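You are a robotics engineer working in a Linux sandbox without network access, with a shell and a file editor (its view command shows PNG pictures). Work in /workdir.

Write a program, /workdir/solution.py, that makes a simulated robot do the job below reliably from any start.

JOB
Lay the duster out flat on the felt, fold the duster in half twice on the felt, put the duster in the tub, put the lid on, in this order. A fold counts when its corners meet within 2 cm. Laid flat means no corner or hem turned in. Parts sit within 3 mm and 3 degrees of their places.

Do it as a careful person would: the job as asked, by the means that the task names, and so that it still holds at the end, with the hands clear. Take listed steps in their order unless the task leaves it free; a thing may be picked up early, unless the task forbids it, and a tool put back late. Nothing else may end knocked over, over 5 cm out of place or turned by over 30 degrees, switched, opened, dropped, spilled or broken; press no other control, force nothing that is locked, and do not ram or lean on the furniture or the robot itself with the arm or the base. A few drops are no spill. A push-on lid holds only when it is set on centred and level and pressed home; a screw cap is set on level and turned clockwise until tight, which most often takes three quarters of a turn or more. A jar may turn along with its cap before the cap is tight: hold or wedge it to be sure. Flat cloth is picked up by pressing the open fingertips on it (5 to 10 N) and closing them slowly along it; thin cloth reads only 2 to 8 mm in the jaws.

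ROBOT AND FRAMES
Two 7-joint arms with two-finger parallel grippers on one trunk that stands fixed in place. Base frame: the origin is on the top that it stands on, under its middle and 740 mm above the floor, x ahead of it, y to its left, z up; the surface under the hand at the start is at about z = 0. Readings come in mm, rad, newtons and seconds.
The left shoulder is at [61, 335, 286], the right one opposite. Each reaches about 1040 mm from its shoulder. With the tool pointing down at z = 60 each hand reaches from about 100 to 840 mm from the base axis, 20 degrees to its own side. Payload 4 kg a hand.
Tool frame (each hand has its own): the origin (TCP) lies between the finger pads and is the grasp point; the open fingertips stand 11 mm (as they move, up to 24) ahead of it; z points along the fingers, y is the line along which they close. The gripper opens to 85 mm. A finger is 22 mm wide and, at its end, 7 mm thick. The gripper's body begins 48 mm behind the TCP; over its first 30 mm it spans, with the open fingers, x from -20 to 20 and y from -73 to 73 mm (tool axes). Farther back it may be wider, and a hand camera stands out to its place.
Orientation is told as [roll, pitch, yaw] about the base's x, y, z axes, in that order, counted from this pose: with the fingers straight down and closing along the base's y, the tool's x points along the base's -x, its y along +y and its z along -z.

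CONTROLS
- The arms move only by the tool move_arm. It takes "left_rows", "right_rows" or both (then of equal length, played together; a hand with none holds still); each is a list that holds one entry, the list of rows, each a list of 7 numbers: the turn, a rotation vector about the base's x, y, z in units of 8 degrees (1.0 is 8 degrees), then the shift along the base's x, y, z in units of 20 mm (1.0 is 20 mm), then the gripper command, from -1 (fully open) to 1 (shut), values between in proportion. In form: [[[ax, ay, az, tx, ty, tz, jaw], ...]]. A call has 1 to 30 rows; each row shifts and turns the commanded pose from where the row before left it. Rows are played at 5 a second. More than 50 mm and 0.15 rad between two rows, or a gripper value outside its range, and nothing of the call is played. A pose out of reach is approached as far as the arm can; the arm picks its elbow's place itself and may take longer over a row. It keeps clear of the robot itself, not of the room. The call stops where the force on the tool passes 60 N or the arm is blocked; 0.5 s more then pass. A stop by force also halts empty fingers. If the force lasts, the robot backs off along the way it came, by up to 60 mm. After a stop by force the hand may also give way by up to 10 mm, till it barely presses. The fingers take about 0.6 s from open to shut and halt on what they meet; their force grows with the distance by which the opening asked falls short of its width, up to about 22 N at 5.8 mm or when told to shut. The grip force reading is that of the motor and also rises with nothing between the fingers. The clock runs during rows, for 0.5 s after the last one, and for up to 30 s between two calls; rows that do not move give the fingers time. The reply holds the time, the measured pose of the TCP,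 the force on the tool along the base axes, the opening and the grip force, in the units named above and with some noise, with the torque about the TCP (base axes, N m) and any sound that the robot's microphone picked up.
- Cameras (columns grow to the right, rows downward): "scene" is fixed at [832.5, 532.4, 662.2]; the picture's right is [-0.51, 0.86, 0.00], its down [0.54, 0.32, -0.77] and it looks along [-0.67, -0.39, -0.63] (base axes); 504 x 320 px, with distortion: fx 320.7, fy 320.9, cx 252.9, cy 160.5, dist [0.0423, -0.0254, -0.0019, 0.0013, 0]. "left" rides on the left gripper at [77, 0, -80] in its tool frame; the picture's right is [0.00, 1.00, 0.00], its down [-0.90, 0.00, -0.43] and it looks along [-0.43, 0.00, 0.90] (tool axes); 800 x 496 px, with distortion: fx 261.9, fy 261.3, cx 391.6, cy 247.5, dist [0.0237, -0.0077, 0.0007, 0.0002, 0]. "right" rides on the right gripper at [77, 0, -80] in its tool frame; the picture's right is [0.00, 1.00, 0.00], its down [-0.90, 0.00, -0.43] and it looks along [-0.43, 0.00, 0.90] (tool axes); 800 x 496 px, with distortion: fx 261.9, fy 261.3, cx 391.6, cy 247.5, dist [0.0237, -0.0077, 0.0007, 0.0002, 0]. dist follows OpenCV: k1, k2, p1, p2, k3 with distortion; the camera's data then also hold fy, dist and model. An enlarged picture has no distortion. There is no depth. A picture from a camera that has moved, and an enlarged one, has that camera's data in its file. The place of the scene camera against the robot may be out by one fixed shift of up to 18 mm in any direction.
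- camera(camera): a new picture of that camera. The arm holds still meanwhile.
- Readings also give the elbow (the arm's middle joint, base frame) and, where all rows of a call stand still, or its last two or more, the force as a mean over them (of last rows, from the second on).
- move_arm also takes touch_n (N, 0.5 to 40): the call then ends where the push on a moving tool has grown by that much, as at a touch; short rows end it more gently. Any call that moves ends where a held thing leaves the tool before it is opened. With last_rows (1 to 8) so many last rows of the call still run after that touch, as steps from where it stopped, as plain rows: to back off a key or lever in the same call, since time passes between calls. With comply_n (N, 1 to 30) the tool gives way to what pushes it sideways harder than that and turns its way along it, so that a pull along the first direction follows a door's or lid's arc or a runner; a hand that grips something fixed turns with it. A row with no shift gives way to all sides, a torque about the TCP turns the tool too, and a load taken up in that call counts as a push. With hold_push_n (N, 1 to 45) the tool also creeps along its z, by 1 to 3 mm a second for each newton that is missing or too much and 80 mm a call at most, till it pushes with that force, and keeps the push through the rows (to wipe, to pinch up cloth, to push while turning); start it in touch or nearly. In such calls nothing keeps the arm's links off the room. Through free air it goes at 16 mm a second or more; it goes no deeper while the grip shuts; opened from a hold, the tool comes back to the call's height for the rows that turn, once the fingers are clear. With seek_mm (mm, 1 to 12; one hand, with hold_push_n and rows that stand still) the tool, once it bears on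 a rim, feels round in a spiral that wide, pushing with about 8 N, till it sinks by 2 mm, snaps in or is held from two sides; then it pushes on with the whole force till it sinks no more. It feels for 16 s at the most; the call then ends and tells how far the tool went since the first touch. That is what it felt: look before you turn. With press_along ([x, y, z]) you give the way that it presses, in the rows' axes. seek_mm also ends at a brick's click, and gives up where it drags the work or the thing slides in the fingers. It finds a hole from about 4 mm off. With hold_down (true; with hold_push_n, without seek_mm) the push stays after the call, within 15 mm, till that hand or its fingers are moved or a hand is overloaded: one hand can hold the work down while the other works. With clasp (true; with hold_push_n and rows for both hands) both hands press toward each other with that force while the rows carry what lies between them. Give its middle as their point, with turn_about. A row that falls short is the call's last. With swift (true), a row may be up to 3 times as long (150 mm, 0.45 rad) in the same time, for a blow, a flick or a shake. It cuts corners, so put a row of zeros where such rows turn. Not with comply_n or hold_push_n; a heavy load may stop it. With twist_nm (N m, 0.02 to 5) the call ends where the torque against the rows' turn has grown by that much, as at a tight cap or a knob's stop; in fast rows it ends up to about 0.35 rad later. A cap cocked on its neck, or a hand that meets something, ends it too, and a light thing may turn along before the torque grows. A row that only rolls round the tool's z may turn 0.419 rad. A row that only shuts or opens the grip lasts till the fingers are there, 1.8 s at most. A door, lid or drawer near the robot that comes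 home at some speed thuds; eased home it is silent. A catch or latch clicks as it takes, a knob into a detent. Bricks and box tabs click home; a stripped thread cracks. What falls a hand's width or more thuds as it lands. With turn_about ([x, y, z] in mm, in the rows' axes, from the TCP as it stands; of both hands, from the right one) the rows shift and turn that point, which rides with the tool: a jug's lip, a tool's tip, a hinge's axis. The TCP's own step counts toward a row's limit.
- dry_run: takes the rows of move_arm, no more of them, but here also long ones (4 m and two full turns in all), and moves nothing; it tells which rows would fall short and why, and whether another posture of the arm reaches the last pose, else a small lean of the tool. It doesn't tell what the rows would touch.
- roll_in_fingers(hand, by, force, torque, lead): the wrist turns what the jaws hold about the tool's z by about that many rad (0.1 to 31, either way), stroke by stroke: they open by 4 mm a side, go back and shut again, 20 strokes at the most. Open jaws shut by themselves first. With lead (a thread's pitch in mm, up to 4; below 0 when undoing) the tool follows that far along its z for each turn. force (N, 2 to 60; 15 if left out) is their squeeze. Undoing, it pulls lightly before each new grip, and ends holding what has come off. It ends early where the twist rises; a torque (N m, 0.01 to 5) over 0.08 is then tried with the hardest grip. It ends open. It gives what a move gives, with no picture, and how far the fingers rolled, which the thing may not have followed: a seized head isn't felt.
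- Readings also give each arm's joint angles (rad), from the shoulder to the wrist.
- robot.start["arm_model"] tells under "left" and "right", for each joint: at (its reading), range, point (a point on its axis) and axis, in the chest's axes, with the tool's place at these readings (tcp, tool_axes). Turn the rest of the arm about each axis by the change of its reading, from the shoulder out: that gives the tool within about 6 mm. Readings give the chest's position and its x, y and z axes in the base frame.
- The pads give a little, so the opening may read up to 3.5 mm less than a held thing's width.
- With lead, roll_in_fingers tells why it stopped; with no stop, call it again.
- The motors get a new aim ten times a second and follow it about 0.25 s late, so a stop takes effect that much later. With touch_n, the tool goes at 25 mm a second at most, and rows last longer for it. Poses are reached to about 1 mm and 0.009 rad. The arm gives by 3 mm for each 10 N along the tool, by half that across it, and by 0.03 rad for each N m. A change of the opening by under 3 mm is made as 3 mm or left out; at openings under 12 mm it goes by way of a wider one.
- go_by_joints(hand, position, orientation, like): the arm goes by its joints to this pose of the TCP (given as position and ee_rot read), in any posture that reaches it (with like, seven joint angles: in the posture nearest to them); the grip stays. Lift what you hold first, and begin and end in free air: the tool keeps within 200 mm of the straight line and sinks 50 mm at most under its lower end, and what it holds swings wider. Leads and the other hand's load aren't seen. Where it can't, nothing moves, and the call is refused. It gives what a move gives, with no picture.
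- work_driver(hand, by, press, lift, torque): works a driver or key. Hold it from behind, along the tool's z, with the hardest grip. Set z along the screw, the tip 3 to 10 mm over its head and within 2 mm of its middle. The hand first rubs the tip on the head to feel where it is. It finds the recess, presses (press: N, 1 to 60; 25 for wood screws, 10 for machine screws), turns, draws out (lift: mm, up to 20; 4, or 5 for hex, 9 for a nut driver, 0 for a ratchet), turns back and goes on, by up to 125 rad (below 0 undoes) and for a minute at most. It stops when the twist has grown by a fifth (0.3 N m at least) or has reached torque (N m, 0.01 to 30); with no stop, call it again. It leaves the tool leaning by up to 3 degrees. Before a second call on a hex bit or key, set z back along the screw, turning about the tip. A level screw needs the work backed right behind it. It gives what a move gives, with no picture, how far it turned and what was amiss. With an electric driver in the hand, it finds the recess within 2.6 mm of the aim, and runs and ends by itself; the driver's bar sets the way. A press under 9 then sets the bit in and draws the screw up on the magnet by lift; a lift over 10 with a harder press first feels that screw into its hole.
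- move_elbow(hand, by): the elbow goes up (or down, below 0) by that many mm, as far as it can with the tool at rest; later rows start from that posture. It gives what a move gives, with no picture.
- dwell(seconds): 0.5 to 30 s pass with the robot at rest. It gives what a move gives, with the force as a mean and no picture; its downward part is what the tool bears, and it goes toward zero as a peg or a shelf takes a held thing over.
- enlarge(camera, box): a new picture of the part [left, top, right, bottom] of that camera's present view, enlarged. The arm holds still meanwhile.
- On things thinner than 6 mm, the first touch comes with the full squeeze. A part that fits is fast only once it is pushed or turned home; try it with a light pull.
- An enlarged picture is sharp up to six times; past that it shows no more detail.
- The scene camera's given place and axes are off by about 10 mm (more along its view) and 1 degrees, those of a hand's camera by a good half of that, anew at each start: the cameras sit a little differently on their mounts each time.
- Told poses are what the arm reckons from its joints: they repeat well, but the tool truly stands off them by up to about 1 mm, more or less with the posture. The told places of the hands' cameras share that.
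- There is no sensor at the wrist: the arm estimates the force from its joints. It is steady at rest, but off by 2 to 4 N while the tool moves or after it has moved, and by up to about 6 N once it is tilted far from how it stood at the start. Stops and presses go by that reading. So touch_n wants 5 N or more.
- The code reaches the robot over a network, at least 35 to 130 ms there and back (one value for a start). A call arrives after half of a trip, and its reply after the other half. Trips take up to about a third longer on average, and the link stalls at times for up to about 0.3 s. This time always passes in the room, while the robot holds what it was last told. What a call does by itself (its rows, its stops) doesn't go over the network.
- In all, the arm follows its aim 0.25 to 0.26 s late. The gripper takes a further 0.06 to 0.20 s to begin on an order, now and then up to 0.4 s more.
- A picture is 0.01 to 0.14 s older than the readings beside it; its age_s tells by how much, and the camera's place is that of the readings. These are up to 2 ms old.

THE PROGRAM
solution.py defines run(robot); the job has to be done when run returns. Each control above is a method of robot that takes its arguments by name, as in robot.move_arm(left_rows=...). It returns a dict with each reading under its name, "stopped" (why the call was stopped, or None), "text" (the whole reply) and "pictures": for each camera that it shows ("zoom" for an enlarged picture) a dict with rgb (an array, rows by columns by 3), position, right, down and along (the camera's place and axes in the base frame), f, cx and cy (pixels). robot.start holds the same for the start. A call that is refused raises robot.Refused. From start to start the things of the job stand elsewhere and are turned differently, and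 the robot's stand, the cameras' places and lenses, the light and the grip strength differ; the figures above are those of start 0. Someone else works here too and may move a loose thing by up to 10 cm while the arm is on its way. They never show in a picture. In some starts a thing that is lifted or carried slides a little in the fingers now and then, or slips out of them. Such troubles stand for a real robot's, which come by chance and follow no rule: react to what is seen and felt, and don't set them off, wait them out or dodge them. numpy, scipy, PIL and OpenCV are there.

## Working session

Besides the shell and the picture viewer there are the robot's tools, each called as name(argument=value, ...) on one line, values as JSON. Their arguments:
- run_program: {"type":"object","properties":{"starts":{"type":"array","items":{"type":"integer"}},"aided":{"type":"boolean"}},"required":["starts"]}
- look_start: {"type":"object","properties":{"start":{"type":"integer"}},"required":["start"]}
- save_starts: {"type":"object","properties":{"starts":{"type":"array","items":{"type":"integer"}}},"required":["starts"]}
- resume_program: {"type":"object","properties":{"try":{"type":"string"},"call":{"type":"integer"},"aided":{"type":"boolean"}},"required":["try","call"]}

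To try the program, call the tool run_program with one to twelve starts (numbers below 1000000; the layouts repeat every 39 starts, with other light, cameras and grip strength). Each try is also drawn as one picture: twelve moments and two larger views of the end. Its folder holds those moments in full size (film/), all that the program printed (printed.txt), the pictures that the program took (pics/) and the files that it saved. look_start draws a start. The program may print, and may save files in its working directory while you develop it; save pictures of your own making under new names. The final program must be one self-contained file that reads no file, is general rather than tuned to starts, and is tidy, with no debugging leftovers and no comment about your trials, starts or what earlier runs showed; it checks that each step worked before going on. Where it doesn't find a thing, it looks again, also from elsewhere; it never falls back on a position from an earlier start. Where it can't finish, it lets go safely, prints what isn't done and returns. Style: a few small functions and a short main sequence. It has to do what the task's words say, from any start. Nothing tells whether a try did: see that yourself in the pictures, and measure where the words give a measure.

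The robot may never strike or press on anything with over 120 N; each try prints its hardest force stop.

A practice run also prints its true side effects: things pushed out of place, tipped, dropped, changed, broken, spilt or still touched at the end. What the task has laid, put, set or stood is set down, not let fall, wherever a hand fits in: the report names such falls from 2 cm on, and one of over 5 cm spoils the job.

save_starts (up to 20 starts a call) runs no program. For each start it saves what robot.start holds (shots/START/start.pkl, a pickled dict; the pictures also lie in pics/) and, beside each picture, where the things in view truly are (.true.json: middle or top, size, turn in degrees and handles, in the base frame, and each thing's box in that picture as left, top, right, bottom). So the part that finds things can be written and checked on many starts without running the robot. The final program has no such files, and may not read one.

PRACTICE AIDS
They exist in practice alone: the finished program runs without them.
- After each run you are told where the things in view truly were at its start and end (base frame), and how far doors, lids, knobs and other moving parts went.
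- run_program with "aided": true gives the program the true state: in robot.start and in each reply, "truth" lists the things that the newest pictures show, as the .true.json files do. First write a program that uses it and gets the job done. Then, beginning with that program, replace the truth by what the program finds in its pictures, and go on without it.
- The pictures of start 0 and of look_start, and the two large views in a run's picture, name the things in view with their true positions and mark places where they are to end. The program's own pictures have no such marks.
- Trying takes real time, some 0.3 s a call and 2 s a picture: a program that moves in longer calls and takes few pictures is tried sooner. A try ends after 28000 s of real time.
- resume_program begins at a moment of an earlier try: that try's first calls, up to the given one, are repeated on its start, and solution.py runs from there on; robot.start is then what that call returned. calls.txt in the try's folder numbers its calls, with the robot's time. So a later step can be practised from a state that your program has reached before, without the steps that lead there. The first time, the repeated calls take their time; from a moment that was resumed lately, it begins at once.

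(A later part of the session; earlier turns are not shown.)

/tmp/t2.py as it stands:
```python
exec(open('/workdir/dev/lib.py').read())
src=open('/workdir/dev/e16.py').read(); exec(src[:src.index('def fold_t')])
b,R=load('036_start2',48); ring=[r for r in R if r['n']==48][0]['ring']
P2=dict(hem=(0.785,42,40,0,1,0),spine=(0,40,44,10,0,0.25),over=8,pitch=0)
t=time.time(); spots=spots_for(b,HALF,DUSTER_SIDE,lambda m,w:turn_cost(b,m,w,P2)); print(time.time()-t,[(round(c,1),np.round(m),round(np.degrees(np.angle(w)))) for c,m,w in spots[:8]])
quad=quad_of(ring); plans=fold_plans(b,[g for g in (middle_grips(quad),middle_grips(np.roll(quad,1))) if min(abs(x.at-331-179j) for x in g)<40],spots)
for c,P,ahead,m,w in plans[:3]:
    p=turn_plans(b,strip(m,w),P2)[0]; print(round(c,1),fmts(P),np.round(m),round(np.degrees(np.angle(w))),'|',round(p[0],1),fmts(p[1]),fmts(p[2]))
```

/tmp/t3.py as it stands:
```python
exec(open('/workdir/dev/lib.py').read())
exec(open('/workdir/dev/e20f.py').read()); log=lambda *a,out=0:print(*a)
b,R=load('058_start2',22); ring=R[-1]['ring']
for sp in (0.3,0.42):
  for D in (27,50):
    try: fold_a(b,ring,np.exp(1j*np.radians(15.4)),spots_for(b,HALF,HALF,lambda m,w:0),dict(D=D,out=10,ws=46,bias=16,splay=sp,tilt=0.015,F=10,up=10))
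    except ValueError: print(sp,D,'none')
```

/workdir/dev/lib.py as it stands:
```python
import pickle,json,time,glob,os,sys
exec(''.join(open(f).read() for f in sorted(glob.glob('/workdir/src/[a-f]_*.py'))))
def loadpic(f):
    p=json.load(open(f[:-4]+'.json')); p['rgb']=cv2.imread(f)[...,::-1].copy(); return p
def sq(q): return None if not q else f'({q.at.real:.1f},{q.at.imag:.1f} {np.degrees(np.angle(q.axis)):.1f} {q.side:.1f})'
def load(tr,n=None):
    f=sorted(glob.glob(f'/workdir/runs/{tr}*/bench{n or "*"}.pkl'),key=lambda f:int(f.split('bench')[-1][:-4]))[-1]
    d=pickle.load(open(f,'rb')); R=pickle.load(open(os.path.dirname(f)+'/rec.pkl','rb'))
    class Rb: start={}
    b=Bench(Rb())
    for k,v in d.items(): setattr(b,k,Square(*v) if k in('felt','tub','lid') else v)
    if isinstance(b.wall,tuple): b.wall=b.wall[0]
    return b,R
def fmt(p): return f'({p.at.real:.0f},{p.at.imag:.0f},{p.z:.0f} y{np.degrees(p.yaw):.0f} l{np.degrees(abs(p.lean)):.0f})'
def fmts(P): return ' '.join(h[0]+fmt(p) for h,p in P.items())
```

```bash
cd /workdir; cat src/z_dev.py dev/common.py dev/build.sh dev/multi.py dev/s1.py
```

```text
# ---- dev tail
import time, pickle, sys, traceback
T0=time.time(); REC=[]
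def log(*a,out=False):
    t=f"[{time.time()-T0:.0f}] "+' '.join(str(x).replace("np.float64","").replace("np.complex128","") for x in a)
    open('log.txt','a').write(t+'\n')
    if out: print(t)
def fmt(p): return f'({p.at.real:.0f},{p.at.imag:.0f},{p.z:.0f} y{np.degrees(p.yaw):.0f} l{np.degrees(abs(p.lean)):.0f})'
def fmts(P): return ' '.join(h[0]+fmt(p) for h,p in P.items())
class Spy:
    def __init__(s,r): SPY[:]=[s]; s.r=r; s.start=r.start; s.Refused=r.Refused; s.truth={}; s.n=0; s.t=0
    def __getattr__(s,name):
        f=getattr(s.r,name)
        def g(**k):
            s.n+=1
            if s.t>LIMIT: raise SystemError('time limit')
            try: r=f(**k)
            except s.Refused as e: log(s.n,'REFUSED',name,e); raise
            if r.get("t",s.t)-s.t>14: log(s.n,"LONG",name,round(r["t"]-s.t,1))
            s.last=r
            s.t=r.get("t",s.t)
            if name in('camera','enlarge'): s.truth.update({t['name']:t for t in r.get('truth',[])})
            if name=='dry_run':
                for key in r:
                    if 'fall short' in key: log(s.n,'dry',key[:5],r[key].split("(",1)[-1][:60])
            elif r.get('stopped'): log(s.n,'touch' if 'as much as' in r['stopped'] else 'STOP',r['stopped'][11:30 if 'as much as' in r['stopped'] else 100])
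            if name=='move_elbow': log(s.n,'elbow',k['hand'],r[k['hand']+'_elbow'])
            return r
        return g
def sq(q): return None if not q else f'({q.at.real:.1f},{q.at.imag:.1f} {np.degrees(np.angle(q.axis)):.1f} {q.side:.1f})'
def save(): pickle.dump(REC,open('rec.pkl','wb'))
_bm=best_move
def best_move(bench,moves):
    t=time.time(); r=_bm(bench,moves); d=[c for c,m in moves if m is r[0]][0]
    log(f'  move V3 doubt {d:.1f}',fmts(r[1]),'->',fmts(r[2][-1]),f'{time.time()-t:.1f}s'); REC[-1]['grips']=[g.at for g in r[0].grips]; REC[-1]['tag']=REC[-1].get('tag','')+f' {len(r[1])}h'; save(); return r
_st=stretch
def stretch(bench,sure):
    a=bench.arms; s0=abs(a.pose('left').at-a.pose('right').at); _st(bench,sure); r=abs(a.pose("left").at-a.pose("right").at); log(f"  stretch {int(sure)} {s0:.0f}->{r:.0f}",a.state['left_opening'],a.state['right_opening']); return r
_pi=pinch
def pinch(bench,*a,**k):
    r=_pi(bench,*a,**k); A=bench.arms; log('  pinched n',bench.robot.n,[(h[0],A.state[h+'_opening'],round(A.pose(h).z,1),A.state[h+'_contact_force'][2]) for h in HANDS if A.jaws[h]==0]); return r
_ld=Bench.look_down
def look_down(s,*a,**k): s.lastview=_ld(s,*a,**k); return s.lastview
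Bench.look_down=look_down
_ol=Bench.outline
def outline(b):
    ring=_ol(b); spy=b.robot
    d=spy.truth.get('duster',{}); cs=corners_of(ring); v=b.ringview
    P=grid(ring.mean(),260,1.0,b.felt.axis)[::-1]
    REC.append(dict(ring=ring,truth=d,img=v.read(v.rgb,P,2).astype(np.uint8),P0=P[0,0],ax=b.felt.axis,n=spy.n)); save()
    pickle.dump({k:v for k,v in vars(b).items() if k in('wall','mounts','duster','last_held','middle')} | {k:tuple(getattr(b,k)) for k in ('felt','tub','lid')},open(f'bench{spy.n}.pkl','wb'))
    log(f'#{len(REC)} n{spy.n} t{spy.t:.0f} area {area(ring)/297**2:.3f} open',d.get('lies_open'),[(round(np.degrees(c.angle)),round(c.blunt)) for c in cs] if len(cs)<6 else len(cs))
    return ring
Bench.outline=outline
_run=run
def run(robot):
    spy=Spy(robot); b=Bench(spy)
    try: test(spy,b) if 'test' in globals() else _run(spy)
    except Exception as e:
        log('EXC',repr(e),[(f.name,f.lineno) for f in traceback.extract_tb(e.__traceback__)][1:],out=True)
    log('end t',spy.t,'calls',spy.n,[round(area(r['ring'])/297**2,2) for r in REC],out=True)

def wrap(name,show):
    f=globals()[name]
    def g(*a,**k):
        t=time.time(); r=f(*a,**k); log(' ',name,show(r,*a),f'{time.time()-t:.0f}s'); return r
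    globals()[name]=g
wrap('best_fold',lambda r,*a:fmts(r[0])+' -> '+fmts(fold_path(*r)[-1]))
wrap('lid_plan',lambda r,*a:r[0]+fmt(r[1])+f' turn {r[2]:.2f}')
wrap('fold_spots',lambda r,*a:f'{len(r)} best {r[0][0]:.1f}' if r else 'none')
def corners4(b):
    d=b.robot.truth.get('duster')
    if d: C=np.array(d['own_corners']); return [round(np.linalg.norm(C[i]-C[j])) for i,j in ((0,1),(1,2),(2,3),(3,0),(0,2),(1,3))]
_if=is_folded
def is_folded(b,ring,way,width):
    r=_if(b,ring,way,width); quad=facing(ring,way); local=(ring-quad[:2].mean())/(1j*unit(quad[1]-quad[0]))
    REC[-1].setdefault('checks',[]).append((way,width,r)); save()
    log(f'  folded? {width:.0f} {int(r)} n{b.robot.n} len {local.real.max():.0f} wid {np.ptp(local.imag):.0f} way {np.degrees(np.angle(way)):.0f}',corners4(b),relq(b,ring.mean(),way),out=abs(area(ring)/HALF/width-1)<0.4); return r
_sd=set_down
def set_down(b): log('HITCH',b.robot.n,sys.exc_info()[1],out=True); _sd(b)

wrap('locate',lambda r,v,k,at,*a:f'{k.name} {k.top:.0f} {sq(r)} off {abs(r.at-at) if r else -1:.1f}')
wrap('sized_up',lambda r,*a:f'{sq(r[0])} top {r[1]:.1f}')
wrap('lower_lid',lambda r,b,h,*a:f'{r} {fmt(b.arms.pose(h))} F{b.arms.state[h+"_contact_force"]} n{b.robot.n}')
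_ln=lies_neatly
def lies_neatly(b,ring):
    r=_ln(b,ring); sd=cv2.minAreaRect(np.float32(np.c_[ring.real,ring.imag]))[1]
    log(f'  neat? {int(r)} n{b.robot.n} {sd[0]:.0f}x{sd[1]:.0f} fill {area(ring)/np.prod(sd):.2f} out {outside(b.tub,ring).max():.0f}',corners4(b),out=True); return r
_hi=Hitch.__init__
def hi(s,m):
    _hi(s,m); log('hitch:',m,[f.name for f in traceback.extract_stack()[-5:-1]],SPY[0].n if SPY else '',*([SPY[0].last['text'].replace('\n',' | ')[:900]] if 'get there' in m else []))
Hitch.__init__=hi
SPY=[]

LIMIT=800
_lt=lay_in_tub
def lay_in_tub(b,held,*a):
    b.robot.camera(camera='scene'); h,=held; log('  stow pinch',h,b.arms.state[h+'_opening'],corners4(b),fmts(held),out=True); _lt(b,held,*a)
_sm=smooth
def smooth(b,ring): log('  smooth n',b.robot.n); REC[-1]['tag']='smooth'; _sm(b,ring)

_kt=Bench.keep_track
def kt(b,view):
    b.ringview=view; t,l=b.tub,b.lid; _kt(b,view)
    if (t,l)!=(b.tub,b.lid): log('  TRACK tub',round(abs(t.at-b.tub.at)),'lid',round(abs(l.at-b.lid.at)),out=True)
Bench.keep_track=kt

_so=sweep_out
def sweep_out(b,ring,c): log('  sweep n',b.robot.n,round(c.blunt)); REC[-1]['tag']='sweep'; _so(b,ring,c)
_to=turn_over
def turn_over(b,*a): log('  turn n',b.robot.n); REC[-1]['tag']='turn'; _to(b,*a)
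_th=try_hold
def try_hold(b,hands,w):
    A=b.arms; pl=A.play; got=[]
    def play(*a,**k):
        r=pl(*a,**k); got.append([(h[0],A.state[h+'_opening']) for h in hands]); return r
    A.play=play
    try: _th(b,hands,w)
    finally: del A.play; log('  tried',got[0])
_wo=wipe_off
def wipe_off(b,w):
    A=b.arms; log('  wipe',[(h[0],A.state[h+'_opening'],fmt(A.pose(h))) for h in b.creeps]); _wo(b,w)


def relq(b,at,way):
    d=b.robot.truth.get('duster')
    if d: Q=(np.array(d['own_corners'])@[1,1j,0]-at)/way; return sorted((round(q.imag),round(q.real)) for q in Q)
_lc=lay_crease
def lay_crease(b,held,ahead,middle,way):
    b.robot.camera(camera='scene'); log('  crease n',b.robot.n,[(h[0],b.arms.state[h+'_opening'],round(abs(p.lean),2)) for h,p in held.items()],relq(b,middle_of(held),ahead),f'turn {np.angle(way/ahead):.2f}',out=True); _lc(b,held,ahead,middle,way)
LIMIT=900
def meet(spy):
    d=spy.truth.get('duster')
    if d: C=np.array(d['own_corners']); return [round(np.linalg.norm(C[i]-C[j])) for i,j in ((0,1),(1,2),(2,3),(3,0),(0,2),(1,3))]
K=[0]
def snap(b,tag,at,size=330,z=20):
    p=b.robot.start.get('pictures',{}).get('scene') or SCENE.get('p') or SCENE.setdefault('p',b.robot.camera(camera='scene')['pictures']['scene'])
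    d=xyz(at,z)-p['position']; r=d@p['along']; u=p['cx']+p['f']*(d@p['right'])/r; v=p['cy']+p['f']*(d@p['down'])/r; h=p['f']*size/r/2
    im=b.robot.enlarge(camera='scene',box=[int(max(0,u-h)),int(max(0,v-h*.66)),int(min(504,u+h)),int(min(320,v+h*.66))])['pictures']['zoom']['rgb']
    K[0]+=1; cv2.imwrite(f'x{K[0]:02d}_{tag}.png',np.asarray(im)[...,::-1])
SCENE={}
def rel(b,way,tag):
    """true corners in the frame of the way, from the hands' middle"""
    d=b.robot.truth.get('duster'); C=np.array(d['own_corners']); P=(C[:,0]+1j*C[:,1]); m=P.mean(); Q=(P-m)/way
    log(tag,'along',np.round(Q.real).astype(int).tolist(),'across',np.round(Q.imag).astype(int).tolist(),'z',C[:,2].astype(int).tolist(),'max',max(meet(b.robot)),out=True)
def tc(b): return np.array(b.robot.truth['duster']['own_corners'])
def own(b,hand,tag,box=(330,215,450,325)):
    im=b.robot.enlarge(camera=hand,box=list(box))['pictures']['zoom']['rgb']; K[0]+=1
    im=np.clip(255*(np.asarray(im)/255.)**0.6,0,255).astype(np.uint8); cv2.imwrite(f'x{K[0]:02d}_{tag}.png',im[...,::-1])
def land(b,P,F=8):
    A=b.arms; A.follow([{h:backed_off(p,22) for h,p in P.items()}],20); A.feel([{h:backed_off(p,1) for h,p in P.items()}],5,F)
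#!/bin/bash
cd /workdir/src; cat a_head.py b_vision.py c_motion.py d_bench.py $(ls e_*.py f_*.py 2>/dev/null) z_dev.py $1 > /workdir/solution.py; python -c "exec(open('/workdir/solution.py').read())"
# multi.py harness.py 'params' TRY/N ... : build a program that resumes from any of these moments
import sys,subprocess,pickle
h,par,pts=sys.argv[1],sys.argv[2],sys.argv[3:]
S={}
for p in pts:
    tr,n=p.split('/'); n,_,bn=n.partition(':'); S[p]=(open(f'/workdir/runs/{tr}/bench{bn or n}.pkl','rb').read(),[l for l in open(f'/workdir/runs/{tr}/calls.txt') if l.split()[0].rstrip(':.')==n][0])
import re
T={k:(v[0],float(re.search(r't\s*=?\s*([0-9.]+)',v[1]).group(1)) if re.search(r'\bt\s*=?\s*([0-9.]+)',v[1]) else float(re.findall(r'[0-9]+\.[0-9]+',v[1])[0])) for k,v in S.items()}
print({k:v[1] for k,v in T.items()})
tail=f'POINTS={T!r}\n'+open('/workdir/dev/resume.py').read().replace("d=pickle.loads(SAVED)","t=spy.dwell(seconds=0.5)['t']; key=min(POINTS,key=lambda k:abs(POINTS[k][1]-t)); KEY[:]=[key]; d=pickle.loads(POINTS[key][0]); log(key,t)")+'KEY=[]\nLIMIT=5000\n'+open('/workdir/dev/common.py').read()+open('/workdir/dev/'+h).read()+'\n'+par+'\n'
open('/tmp/res_tail.py','w').write(tail); subprocess.run(['/workdir/dev/build.sh','/tmp/res_tail.py'])
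def slide(bench, ends, shifts, way, force, widths=(0,0)):
    arms=bench.arms
    cost, poses = min((stances(bench, {hand: Pose(at, 0, wound(hand, at, np.angle(way * turn)), 0j) for hand, at, turn in zip(hands, ends, turns)})
                       for hands, turns in product(permutations(HANDS,len(ends)), product((1,-1), repeat=len(ends)))), key=cost_of)
    log('slide',round(cost,1),fmts(poses))
    hover(bench, poses, widths, ())
    touch_down(bench, poses)
    rows={}
    for h,sh,w in zip(poses,shifts,widths):
        steps=np.r_[[0]*5,[sh/8]*8,0,0]+0.12*(-1)**np.arange(15)
        rows[h]=[[0,0,0,s.real/20,s.imag/20,0,1-2*w/OPEN] for s in steps+0j]
    arms.play(rows,hold_push_n=force)
    arms.follow([raised(arms.poses(poses), 60)], 25)
def nip(b,pin,u,w0,w1,force):
    """one finger pins at pin; the other starts w0 from it (direction -u) and closes to w1"""
    arms=b.arms
    cost,poses=pinch_stances(b,[Grip(pin-u*w0/2,u)])[0]
    hover(b,poses,[w0],()); touch_down(b,poses)
    arms.rub({h:u*(w0-w1)/2 for h in poses},w1,force,5)
    arms.follow([raised(arms.poses(poses), 60)], 25)
def test(spy,b):
    restore(spy,b,0,0); way=np.exp(1j*np.radians(105)); ring=b.outline(); o=ring.mean()
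    def show(tag,look=False):
        ring=b.outline() if look else b.robot.camera(camera='scene')
        C=tc(b); Z=(C@[1,1j,0]-o)/way; log(tag,[(round(z.imag),round(z.real),int(c[2])) for z,c in zip(Z,C)],out=True); return C@[1,1j,0]
    P=show('start'); Z=(P-o)/way; L=np.argsort(Z.imag); b0,t0,b1,t1=L
    nip(b,P[b0]+way*(14+5j),-1j*way,50,36,6); P=show('nip across 14',True)
    slide(b,[o+way*(55+60j),o+way*(-45-60j)],[0,-15j*way],way,6,(80,0)); P=show('spine pin, across -15',True)
    slide(b,[o+way*(55+60j),o+way*(-45-60j)],[0,20j*way],way,6,(80,0)); P=show('spine pin, across +20',True)
```

```bash
cd /workdir; ls -lt dev | head -100 | awk '{print $6,$7,$8,$9,$5}' | column -c 200; ls runs | sed 's/_start.*//' | uniq -c | awk '{printf "%s:%s ",$2,$1}'; nproc; free -g
```

```text
003:1 004:1 005:1 006:1 007:1 008:1 009:1 010:1 011:1 012:1 013:1 014:1 015:1 016:1 017:1 018:1 019:1 020:1 021:8 022:6 023:6 024:6 025:6 026:1 027:1 028:1 029:1 030:1 031:1 032:1 033:1 034:1 035:1 036:1 037:1 038:1 039:1 040:1 041:1 042:1 043:1 044:1 045:1 046:1 047:1 048:1 049:1 050:1 051:1 052:1 053:1 054:1 055:1 056:1 057:1 058:1 059:1 060:1 061:1 062:1 063:1 064:1 065:1 066:1 067:1 068:1 069:1 070:1 071:1 072:1 073:1 074:1 075:1 076:1 077:1 078:1 079:1 080:6 081:1 082:1 083:1 084:1 085:1 086:1 087:1 088:1 089:1 090:1 091:1 092:1 093:6 094:1 095:1 096:6 097:12 098:12 099:1 100:1 2
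               total        used        free      shared  buff/cache   available
Mem:               3           0           3           0           0           3
Swap:              0           0           0bash: column: command not found
```

```bash
cd /workdir; cat dev/resume.py dev/hc.py dev/fa.py; cat runs/098_start41/printed.txt | head -60
```

```text
def restore(spy,b,tr,n):
    """bench as saved at an earlier look"""
    d=pickle.loads(SAVED)
    for k,v in d.items(): setattr(b,k,Square(*v) if k in('felt','tub','lid') else v)
    if isinstance(b.wall,tuple): b.wall=b.wall[0]
    b.arms.state=spy.dwell(seconds=0.5)
    for h in HANDS: b.arms.jaws[h]=round(b.arms.state[h+'_opening']) if b.arms.state[h+'_opening']>12 else 0
# held / tail corners after two-hand lays that end open
exec(open('/workdir/dev/lib.py').read())
H=[];T=[]
for f in sorted(sum([glob.glob(f'/workdir/runs/{r}*/rec.pkl') for r in sys.argv[1].split(',')],[])):
    R=pickle.load(open(f,'rb'))
    for i,r in enumerate(R[1:],1):
        p=R[i-1]
        if '2h' not in p.get('tag','') or 'turn' in p['tag'] or area(r['ring'])<0.84*297**2 or not r['truth'].get('own_corners'): continue
        held=pickle.load(open(os.path.dirname(f)+f'/bench{r["n"]}.pkl','rb'))['last_held']
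        q=quad_of(r['ring']); C=np.array(r['truth']['own_corners']); Z=C@[1,1j,0]; out=[]
        for c in q:
            k=np.argmin(abs(Z-c)); h=min(abs(c-a) for a in held)<100
            (H if h else T).append(np.hypot(abs(Z[k]-c),0)); out.append(('H' if h else 't')+f'{abs(Z[k]-c):.0f}/{C[k,2]:.0f}')
        print(f.split('/')[3][4:],i+1,f'{area(p["ring"])/297**2:.2f}->{area(r["ring"])/297**2:.2f}',*sorted(out))
for n,a in (('held',H),('tail',T)): a=np.array(a); print(n,len(a),[(t,round((a<t).mean(),2)) for t in (6,10,15,25,40)])
# fold-1 errors by part: material shear before, top-minus-bottom offsets after
exec(open('/workdir/dev/lib.py').read())
for f in sorted(sum([glob.glob(f'/workdir/runs/{r}*/rec.pkl') for r in sys.argv[1].split(',')],[])):
    R=pickle.load(open(f,'rb'))
    for i,r in enumerate(R):
        if not r.get('checks') or not r['truth'].get('own_corners') or area(R[i-1]['ring'])<0.9*297**2 or area(r['ring'])>0.6*297**2: continue
        way=r['checks'][0][0]; C=np.array(r['truth']['own_corners']); P=np.array(R[i-1]['truth']['own_corners'])@[1,1j,0]
        Z=(C@[1,1j,0]-r['ring'].mean())/way
        L=np.argsort(Z.imag); pairs=[sorted(L[:2],key=lambda k:C[k,2]),sorted(L[2:],key=lambda k:C[k,2])]
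        (b0,t0),(b1,t1)=pairs
        if (b0-b1)%2==0:
            if abs(C[b0,2]-C[t0,2])<abs(C[b1,2]-C[t1,2]): b0,t0=t0,b0
            else: b1,t1=t1,b1
        u=unit(P[b1]+P[t1]-P[b0]-P[t0]); sh=along(P[t0]+P[t1]-P[b0]-P[b1],u)/2
        d0,d1=Z[t0]-Z[b0],Z[t1]-Z[b1]
        print(f.split('/')[3],f'#{i+1} shear {sh:4.0f} | across {d0.imag:4.0f} {d1.imag:4.0f} | top longer {-d0.real:4.0f} {-d1.real:4.0f} | z',C[[b0,t0,b1,t1],2].astype(int).tolist(),'sides',[round(abs(P[a]-P[b])) for a,b in ((b0,b1),(t0,t1),(b0,t0),(b1,t1))])
[1028]   crease n 306 [('l', 2.7, (0.0)), ('r', 10.0, (0.0))] [(-146, 132), (-145, -121), (137, 132), (146, -120)] turn -0.55
[1065]   folded? 297 1 n314 len 149 wid 305 way 105 [9, 292, 10, 291, 287, 296] [(-146, -68), (-141, -75), (146, -64), (150, -60)]
[1129]   crease n 327 [('r', 2.4, (0.3)), ('l', 3.6, (0.13))] [(-86, -117), (-84, -116), (-77, 115), (-75, 118)] turn 0.05
[1172]   folded? 148 1 n335 len 155 wid 151 way 15 [15, 12, 14, 18, 10, 16] [(-77, -62), (-75, -52), (-73, -63), (-65, -63)]
[1191] HITCH 344 the pinch missed some layers
[1203]   folded? 148 1 n354 len 151 wid 154 way 15 [16, 11, 14, 13, 10, 14] [(-80, -62), (-79, -52), (-74, -57), (-69, -64)]
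[1226] HITCH 363 the pinch missed some layers
[1242]   folded? 148 0 n373 len 151 wid 164 way 15 [16, 10, 18, 13, 10, 19] [(-80, -54), (-79, -64), (-73, -50), (-69, -65)]
[1783] EXC SystemError('time limit') [('run', 1509), ('fold_and_stow', 1383), ('flatten', 1077), ('has_time', 483), ('g', 1531)]
[1783] end t 900.6 calls 506 [(0.26), (0.54), (0.87), (0.9), (0.94), (0.94), (0.94), (0.94), (0.92), (0.71), (0.97), (0.98), (0.98), (0.5), (0.25), (0.25), (0.25), (0.29), (0.37), (0.35), (0.52), (0.56)]
```

```bash
cd /workdir; ls -lt --time-style=+%H:%M dev | awk '{printf "%s %s; ", $6,$7}'; echo; head -c 1500 dev/e5.py; echo ......; grep -l "def fold" dev/*.py; cat runs/098_start41/truth* 2>/dev/null | head; ls runs/098_start41; cat shots/0/*scene*.true.json | head -80
```

```text
 ; 06:56 s1.py; 06:53 hc.py; 06:35 fv.py; 06:35 fa.py; 05:50 fe.py; 05:18 mock.py; 05:00 enh.py; 04:55 held.py; 04:17 lg.sh; 04:16 hq.py; 04:14 both.py; 03:54 z1.py; 03:54 multi.py; 02:45 plan.py; 01:56 y5.py; 01:53 y4.py; 01:42 y3.py; 01:37 tk.py; 01:35 y2.py; 01:17 crn2.py; 00:47 y1.py; 00:39 common.py; 00:37 x7.py; 00:32 x6.py; 00:27 x4.py; 00:27 t4_.py; 00:25 x5.py; 00:25 t5_.py; 00:03 x3.py; 00:03 t3_.py; 00:03 k.py; 23:58 x2.py; 23:56 x1.py; 23:49 e20f.py; 23:49 e20.py; 23:45 e19.py; 23:39 e16f.py; 23:39 e16.py; 23:32 e18.py; 23:27 e17f.py; 23:27 e17.py; 23:25 last.sh; 23:13 h11.py; 22:52 v.sh; 22:52 e11.py; 22:35 e15.py; 22:19 e14.py; 22:15 e12.py; 22:11 e13.py; 21:34 e10.py; 21:31 e8.py; 21:28 lib.py; 21:23 e9.py; 21:16 e7.py; 21:09 e6.py; 21:06 e5.py; 21:01 e4.py; 20:52 e3.py; 20:41 e2.py; 20:41 resume.py; 20:40 t4.py; 20:35 e1.py; 20:35 res.sh; 20:18 r3.py; 20:17 t3.py; 20:15 crn.py; 19:57 r2.py; 19:54 rec.py; 19:39 t2.py; 19:32 r1.py; 19:30 build.sh; 19:27 t1.py; 19:13 __pycache__; 19:13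 x.py; 19:07 col.py; 18:35 rect.py; 18:12 mont.py; 18:10 mast.py; 18:04 sheet.py; 
def test(spy,b):
    restore(spy,b,0,0); ring=b.outline(); A=b.arms; q=quad_of(ring); c=ring.mean(); half=148.5
    log(spy.truth['duster'],out=True)
    C=np.array(spy.truth['duster']['own_corners'])@[1,1j,0]
    if abs(q[0]-C).min()>60: q=np.roll(q,2)
    w=1j*unit(q[1]-q[0]); m=q[:2].mean(); depth=along(q[2:].mean()-m,w)
    G=[Grip(m+INS*w,1j*w),Grip(m+(depth-18)*w,1j*w)]
    P=pinch_stances(b,G)[0][1]; log(fmts(P),out=True); way=1j*w
    A.jaws.update(left=W,right=W); b.go({h:backed_off(p,70) for h,p in P.items()})
    A.follow([{h:backed_off(p,22) for h,p in P.items()}],20); A.feel([{h:backed_off(p,1) for h,p in P.items()}],5,8)
    O=22-28j
    def st(t,z):
        snap(b,t,m+O,150,z); rel(b,way,t); log([(A.state[h+'_opening'],A.state[h+'_gripper_force']) for h in HANDS],out=True)
    A.rub({h:0 for h in P},24,F,6); st('half',10)
    A.rub({h:0 for h in P},SHUT,F,1); st('shut',10)
    A.follow([raised(A.poses(),25)],10); st('up25',25)
    A.follow([raised(A.poses(),60)],20); st('up85',70)
    A.follow([raised(A.poses(),90)],20); st('up175',150); snap(b,'all',m+O,330,110)
......
dev/e11.py
dev/e12.py
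dev/e14.py
dev/e16.py
dev/e16f.py
dev/e17f.py
dev/e19.py
dev/e20.py
dev/e20f.py
dev/e8.py
dev/h11.py
dev/r3.py
bench113.pkl
bench148.pkl
bench179.pkl
bench198.pkl
bench22.pkl
bench223.pkl
bench239.pkl
bench260.pkl
bench279.pkl
bench298.pkl
bench314.pkl
bench335.pkl
bench354.pkl
bench373.pkl
bench398.pkl
bench422.pkl
bench446.pkl
bench467.pkl
bench489.pkl
bench52.pkl
bench73.pkl
bench92.pkl
calls.txt
film
film.png
log.txt
pics
printed.txt
rec.pkl
solution.pycat: 'shots/0/*scene*.true.json': No such file or directory
```

```bash
cd /workdir; cat dev/r3.py dev/e1.py dev/e2.py dev/e3.py dev/t4.py | cut -c1-220; python - <<'E'
import pickle
R=pickle.load(open('/workdir/runs/098_start41/rec.pkl','rb'))
for i in (12,13,14): print(R[i]['truth'])
E
```

```text
def meet(spy):
    d=spy.truth.get('duster')
    if d: C=np.array(d['own_corners']); return [round(np.linalg.norm(C[i]-C[j])) for i,j in ((0,1),(1,2),(2,3),(3,0),(0,2),(1,3))]
_fo=fold
def fold(bench,*a):
    way,ring=_fo(bench,*a); q=quad_of(ring); log('FOLD n',bench.robot.n,'way',np.round(way,3),'sides',np.round(abs(np.roll(q,-1)-q)),meet(bench.robot),out=True); return way,ring
_sd=set_down
def set_down(b): log('HITCH',sys.exc_info()[1]); _sd(b)
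def test(spy,b):
    survey(b); ring=flatten(b); log('FLAT')
    fold_twice(b,ring)
ROUNDS=10
def test(spy,b):
    restore(spy,b,0,0); A=b.arms; v=lambda p:round(along(p-b.felt.at,b.wall[0]))
    log(b.wall,fmts(A.poses()),A.state['left_elbow'],A.state['left_joint angles'],'v hand',v(A.pose('left').at),'v elbow',v(complex(*A.state['left_elbow'][:2])),'strain',b.strain('left',A.pose('left')),out=True)
    p=b.picture('left'); p=b.picture('scene')
def probe(b,tag,at,inward,w,creep,force,lean=0j,h='right'):
    A=b.arms; P=[p[h] for c,p in pinch_stances(b,[Grip(at,inward)]) if h in p][0]._replace(lean=lean)
    A.jaws[h]=w; b.go({h:backed_off(P,60)}); A.follow([{h:backed_off(P,5)}],20)
    A.rub({h:inward*creep},0,force,4); o=A.state[h+'_opening']; Q=A.pose(h)
    A.follow([{h:Q._replace(z=50)}],15); snap(b,tag,at+22-28j,220); log(tag,o,A.state[h+'_opening'],round(Q.z,1),out=True)
    A.follow([{h:Q._replace(z=4)}],15); A.rub({h:-inward*creep},w,force,3); A.follow([{h:A.pose(h)._replace(z=70)}],25)
def test(spy,b):
    restore(spy,b,0,0); ring=b.outline(); q=quad_of(ring); C=np.array([complex(*c[:2]) for c in spy.truth['duster']['own_corners']])
    if abs(q[:2].mean()-C.mean())>abs(q[2:].mean()-C.mean()): q=np.roll(q,2)
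    m=q[:2].mean(); e=unit(q[1]-q[0]); n=1j*e
    probe(b,'vert6',m+18*n,e,50,0,6)
    probe(b,'vert14',m+18*n,e,50,0,14)
    probe(b,'scoop',m+80*e+15*n,n,38,17,6)
    probe(b,'vert3',m-80*e+18*n,e,50,0,3)
    probe(b,'lean14',m+18*n,e,50,0,14,0.26*n)
    probe(b,'scoopdeep',m+22*n,n,52,24,6)
    b.outline()
def test(spy,b):
    restore(spy,b,0,0); ring=b.outline(); A=b.arms; q=quad_of(ring); c=ring.mean(); half=148.5
    def facing_tub(middle, way):
        return abs(np.angle((b.tub.at - middle) / way)) * 2
    lay=Lay(147,75,felt_spots(b, half, half, facing_tub)); G=crease_grips(q)
    move,hands=pinch(b,ring,[(0,Move(G,G[0].inward*s,lay)) for s in (1,-1)],50,0); log(A.state['left_opening'],A.state['right_opening'],out=True); snap(b,'pinched',c+22-28j)
    way,path=hang(b,hands,move.ahead,lay); snap(b,'hang',middle_of(A.poses())+22-28j,400,110)
    A.follow(path,20); snap(b,'laid',b.duster+22-28j); let_go(b,hands,40,0); ring=b.outline(); snap(b,'free',b.duster+22-28j); log(meet(spy),way,out=True)
exec(open('/workdir/dev/lib.py').read())
o=[]
for s in range(40):
    st=pickle.load(open(f'/workdir/shots/{s}/start.pkl','rb')); T={t['name']:t for t in json.load(open(f'/workdir/shots/{s}/pics/000_scene.true.json'))['things']}
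    views=[View(p) for p in st['pictures'].values()]; felt=search(views,FELT,300,700); lid=search(views,LID,felt.at,550); tub=search(views,TUB,felt.at,450); ring=duster_ring(views,felt.at,650,4,felt,tub)
    standing=np.array([MAST,*SHOULDER.values()]+[t.at for t in (tub,lid) if t]+[ring.mean()])-felt.at
    c=sorted((along(standing,w).max(),np.degrees(np.angle(-w))) for w in felt.axis*QUARTERS); o.append((s,round((c[0][1]-T['felt']['yaw'])%360),round(c[1][0]-c[0][0])))
print([x for x in o if abs(x[1]-90)>8 or x[2]<150])
{'name': 'duster', 'centre': [457.0, 301.0, 1.0], 'corners': [[462.0, 96.0, 1.0], [661.0, 307.0, 13.0], [449.0, 506.0, 6.0], [259.0, 300.0, 19.0]], 'top_z': 19.0, 'own_corners': [[661.0, 307.0, 13.0], [449.0, 506.0, 6.0], [259.0, 300.0, 19.0], [462.0, 96.0, 1.0]], 'lies_open': 0.98}
{'name': 'duster', 'centre': [469.0, 283.0, 3.0], 'corners': [[624.0, 247.0, 13.0], [598.0, 386.0, 14.0], [313.0, 323.0, 8.0], [339.0, 187.0, 10.0]], 'top_z': 14.0, 'own_corners': [[624.0, 247.0, 13.0], [627.0, 255.0, 9.0], [344.0, 185.0, 1.0], [339.0, 187.0, 10.0]], 'lies_open': 0.51}
{'name': 'duster', 'centre': [496.0, 183.0, 4.0], 'corners': [[588.0, 143.0, 1.0], [537.0, 277.0, 15.0], [403.0, 222.0, 19.0], [454.0, 93.0, 1.0]], 'top_z': 19.0, 'own_corners': [[463.0, 97.0, 1.0], [450.0, 104.0, 1.0], [454.0, 93.0, 1.0], [452.0, 96.0, 15.0]], 'lies_open': 0.26}
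```

```bash
cd /workdir; PACK=1 W=400 C=4 python dev/rec.py 098 41:13-16,61:6-9
```

```text
(no output)
```

View /workdir/view/m.png

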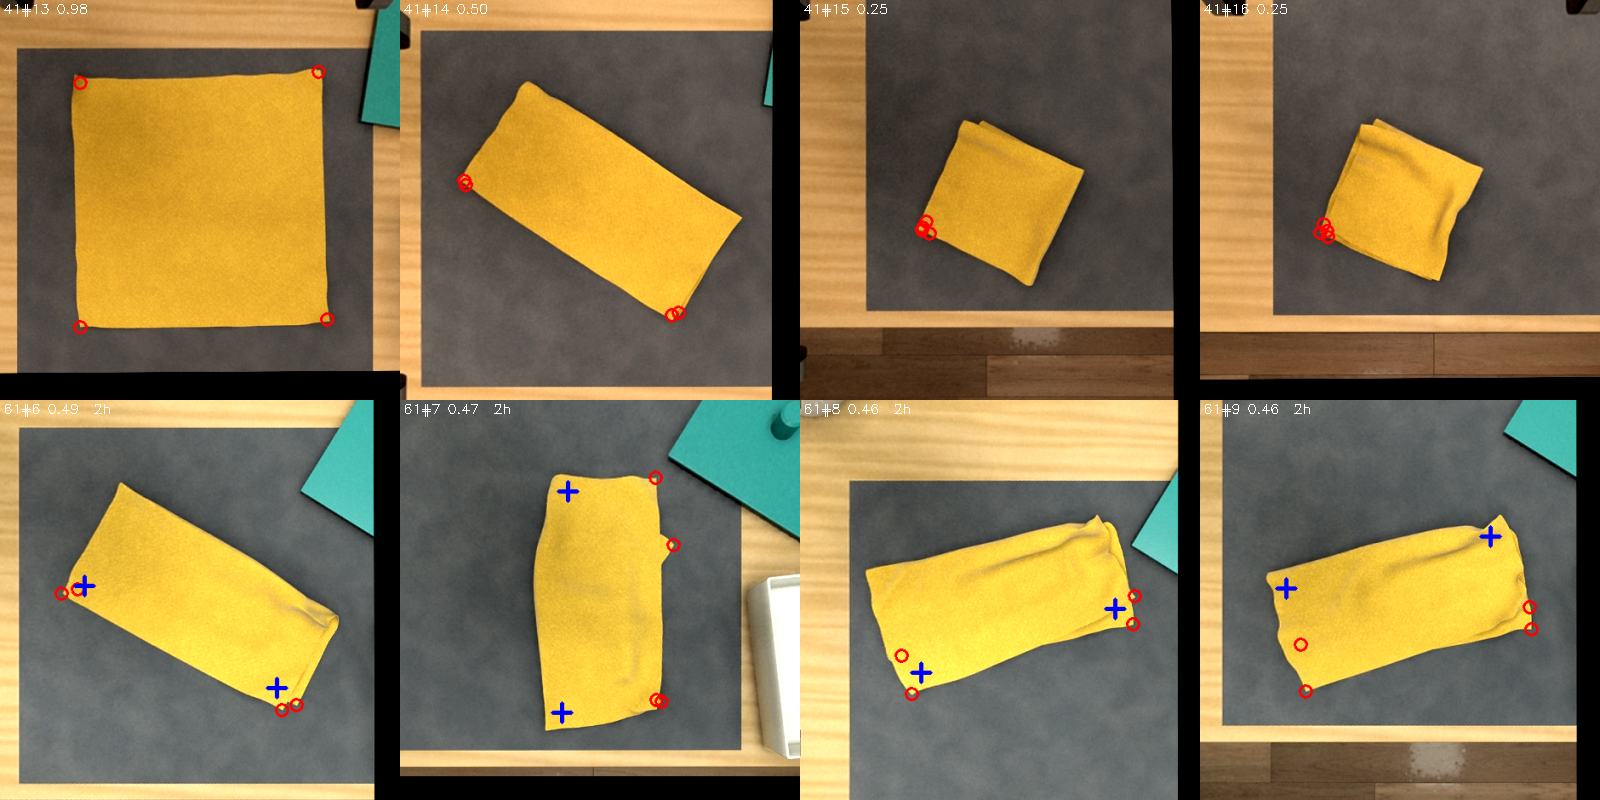

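```bash
cd /workdir; cut -c1-200 dev/t2.py dev/t3.py dev/r1.py dev/r2.py | head -120; grep -n "def fold" -A28 runs/02[0-9]_start*/solution.py | grep -v "^--" | awk -F'solution.py' '{print $2}' | head -10
```

```text
exec(open('/workdir/dev/lib.py').read())
for s in (0,1,4,8,9,32):
    d=f'/workdir/runs/022_start{s}/pics/'; fs=sorted(glob.glob(d+'*_left.png')+glob.glob(d+'*_right.png'))[4:]; zs=sorted(glob.glob(d+'*zoom.png'))
    T={t['name']:t for t in json.load(open(f'/workdir/shots/{s}/pics/000_scene.true.json'))['things']}
    views=[View(loadpic(f)) for f in fs]; c=complex(*T['felt']['top'][:2])
    f0=search(views,FELT,c+10,120); f=refine(views,FELT,f0,True); print(s,len(fs),sq(f0),sq(f),T['felt']['top'],T['felt']['yaw'],views[0].mount.round(1))
    for z,k,n in zip(zs,(TUB,LID),('tub','tub lid')):
        v=View(loadpic(z),views[0].mount); c=complex(*T[n]['centre'][:2]); q=refine([v],k,search([v],k,c,130)); print('   ',n,np.round(q.at-c,1),round((np.degrees(np.angle(q.axis))-T[n]['yaw']+45)%90-
exec(open('/workdir/dev/lib.py').read())
rows=[]
for f in sorted(sum([glob.glob(f'/workdir/runs/{r}*/rec.pkl') for r in sys.argv[1].split(',')],[])):
    for i,r in enumerate(pickle.load(open(f,'rb'))):
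        ring=r['ring']
        if area(ring)<0.89*297**2: continue
        C=np.array([complex(*c[:2]) for c in r['truth']['own_corners']]); m=ring.mean()
        d=(ring-m); ax=np.exp(1j*np.angle((abs(d)**4*d**4).sum())/4)
        for k in range(4):
            o=ax*1j**k; j=np.argmax(along(C-m,o)); h=along(ring-m,o); tip=h.max()
            w=[np.ptp(along(ring[h>tip-dd],1j*o)) for dd in (4,8,16)]
            rows.append((round(along(C[j]-m,o)-tip),round(tip),*np.round(w).astype(int)))
rows.sort()
print('true-tip, tipdist, w4,w8,w16')
print(' | '.join(' '.join(map(str,r)) for r in rows[:26])); R=np.array([r for r in rows if r[0]>=-1]); print(len(R),np.percentile(R,[0,10,50,90,100],axis=0))
def test(spy,b):
    survey(b)
    log('t',spy.t,'mount',{h:m.round(1) for h,m in b.mounts.items()},'felt',sq(b.felt),'tub',sq(b.tub),'lid',sq(b.lid),'wall',np.round(b.wall,2))
    o=b.outlooks(b.duster,250); log([(round(c,1),h,fmt(p)) for c,h,p in o[:2]])
    v=b.view_from(o); ring=duster_ring([v],b.duster,300,1.5,b.felt,b.tub); log('duster',np.round(b.duster),np.round(ring.mean()),round(area(ring)))
def test(spy,b):
    survey(b); drape,hem=spreading_lays(b)
    log('spots',[(round(c,1),np.round((p-b.felt.at)/b.felt.axis),round(np.degrees(np.angle(w/b.felt.axis)))) for c,p,w in hem.spots[:4]])
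    best=stale=0
    for k in range(9):
        try:
            ring=b.outline()
            if lies_flat(b,ring): log('FLAT',out=True); return
            stale=0 if area(ring)>best+1500 else stale+1; best=max(best,area(ring))
            moves=[(c+b.random.normal()*0.4,m) for c,m in spreading_moves(ring,drape,hem,b.last_held) if stale<4 or len(m.grips)==1]
            if spread(b,ring,moves,drape)==1: best=stale=0
        except Hitch as e:
            log('HITCH',e); set_down(b)
    b.outline()
:915:def fold(bench, ring, quads, spots):
-916-    """Lifts the duster by the line that halves it, so that the halves hang together, and lays them down."""
-917-    lay = Lay(147, 75, spots)
-918-    moves = [(0, Move(grips, grips[0].inward * side, lay)) for grips in map(crease_grips, quads) for side in (1, -1)]
-919-    move, hands = pinch(bench, ring, moves, FOLD_WIDTH, 0)
-920-    way, path = hang(bench, hands, move.ahead, lay)
-921-    bench.arms.follow(path, 20)
-922-    let_go(bench, hands, 40, 0)
-923-    return way, bench.outline()
-924-
```

```bash
cd /workdir; python dev/hc.py 097,098 | awk '{split($3,a,"->"); if (a[1]>=0.90) print}' | head -70; cat dev/lib.py
```

```text
start15 23 0.96->0.96 H2/1 H6/1 t20/20 t5/8
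start17 7 0.92->0.92 H11/3 H29/6 t1/1 t11/5
start17 13 0.96->0.93 H2/3 H69/1 t10/21 t13/1
start2 11 0.97->0.97 H1/1 H6/1 t21/1 t4/1
start2 16 0.98->0.97 H1/1 H22/1 t3/1 t3/1
start20 17 0.93->0.88 H43/9 H65/1 t27/5 t9/1
start20 23 0.95->0.95 H21/1 H6/1 t16/17 t4/3
start21 10 0.93->0.93 H20/1 H32/1 t6/1 t9/1
start21 14 0.94->0.92 H13/6 H6/1 t10/1 t25/1
start5 14 0.96->0.95 H13/1 H13/1 t4/1 t5/8
start5 18 0.96->0.97 H41/1 H8/1 t4/1 t5/7
start5 21 0.97->0.96 H41/1 H8/1 t4/1 t5/7
start5 23 0.90->0.90 H6/1 H8/1 t39/1 t5/7
start5 25 0.90->0.95 H10/8 H42/1 t3/1 t8/1
start5 29 0.95->0.95 H11/8 H41/1 t5/1 t7/1
start5 31 0.95->0.95 H10/8 H41/1 t4/1 t7/1
start5 33 0.95->0.95 H10/8 H40/1 t3/1 t8/1
start5 35 0.95->0.95 H10/8 H40/1 t3/1 t8/1
start5 37 0.95->0.95 H10/8 H40/1 t4/1 t8/1
start6 14 0.97->0.95 H1/1 H5/2 t4/2 t8/2
start6 20 0.96->0.98 H3/2 H6/1 t19/1 t2/1
start8 10 0.94->0.94 H16/2 H8/2 t39/1 t5/1
start8 14 0.96->0.96 H2/4 H25/2 t40/1 t5/2
start8 18 0.97->0.98 H2/1 H43/1 t1/4 t5/2
start8 20 0.98->0.92 H19/1 H57/2 t4/4 t9/4
start8 24 0.95->0.93 H54/1 H9/10 t10/2 t5/4
start8 30 0.96->0.97 H3/2 H4/3 t38/1 t7/1
start8 32 0.97->0.96 H3/2 H32/1 t39/1 t4/4
start39 12 0.94->0.92 H12/4 H39/1 t6/1 t6/2
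start39 13 0.92->0.94 H12/1 H20/2 t45/1 t9/1
start39 17 0.97->0.98 H4/1 H7/4 t3/1 t9/1
start41 5 0.90->0.94 H32/1 H5/2 t42/1 t8/1
start49 20 0.97->0.95 H3/9 H4/1 t10/12 t19/1
start53 4 0.90->0.90 H24/1 H6/1 t3/1 t8/1
start53 5 0.90->0.90 H24/1 H6/1 t3/1 t8/1
start53 6 0.90->0.88 H19/1 H36/1 t5/1 t6/1
start53 12 0.97->0.97 H5/1 H6/1 t26/11 t4/1
start55 6 0.90->0.92 H2/3 H40/1 t7/1 t83/1
start55 22 0.96->0.96 H14/1 H3/1 t20/1 t5/14
start56 6 0.92->0.94 H10/4 H46/3 t4/1 t6/1
start56 17 0.93->0.94 H12/1 H34/1 t14/13 t38/1
start56 19 0.95->0.96 H14/1 H3/1 t12/13 t18/5
start59 7 0.95->0.94 H8/1 H8/1 t2/8 t24/1
held 211 [(6, np.float64(0.27)), (10, np.float64(0.43)), (15, np.float64(0.56)), (25, np.float64(0.73)), (40, np.float64(0.85))]
tail 213 [(6, np.float64(0.35)), (10, np.float64(0.59)), (15, np.float64(0.71)), (25, np.float64(0.82)), (40, np.float64(0.93))]
import pickle,json,time,glob,os,sys
exec(''.join(open(f).read() for f in sorted(glob.glob('/workdir/src/[a-f]_*.py'))))
def loadpic(f):
    p=json.load(open(f[:-4]+'.json')); p['rgb']=cv2.imread(f)[...,::-1].copy(); return p
def sq(q): return None if not q else f'({q.at.real:.1f},{q.at.imag:.1f} {np.degrees(np.angle(q.axis)):.1f} {q.side:.1f})'
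def load(tr,n=None):
    f=sorted(glob.glob(f'/workdir/runs/{tr}*/bench{n or "*"}.pkl'),key=lambda f:int(f.split('bench')[-1][:-4]))[-1]
    d=pickle.load(open(f,'rb')); R=pickle.load(open(os.path.dirname(f)+'/rec.pkl','rb'))
    class Rb: start={}
    b=Bench(Rb())
    for k,v in d.items(): setattr(b,k,Square(*v) if k in('felt','tub','lid') else v)
    if isinstance(b.wall,tuple): b.wall=b.wall[0]
    return b,R
def fmt(p): return f'({p.at.real:.0f},{p.at.imag:.0f},{p.z:.0f} y{np.degrees(p.yaw):.0f} l{np.degrees(abs(p.lean)):.0f})'
def fmts(P): return ' '.join(h[0]+fmt(p) for h,p in P.items())
```

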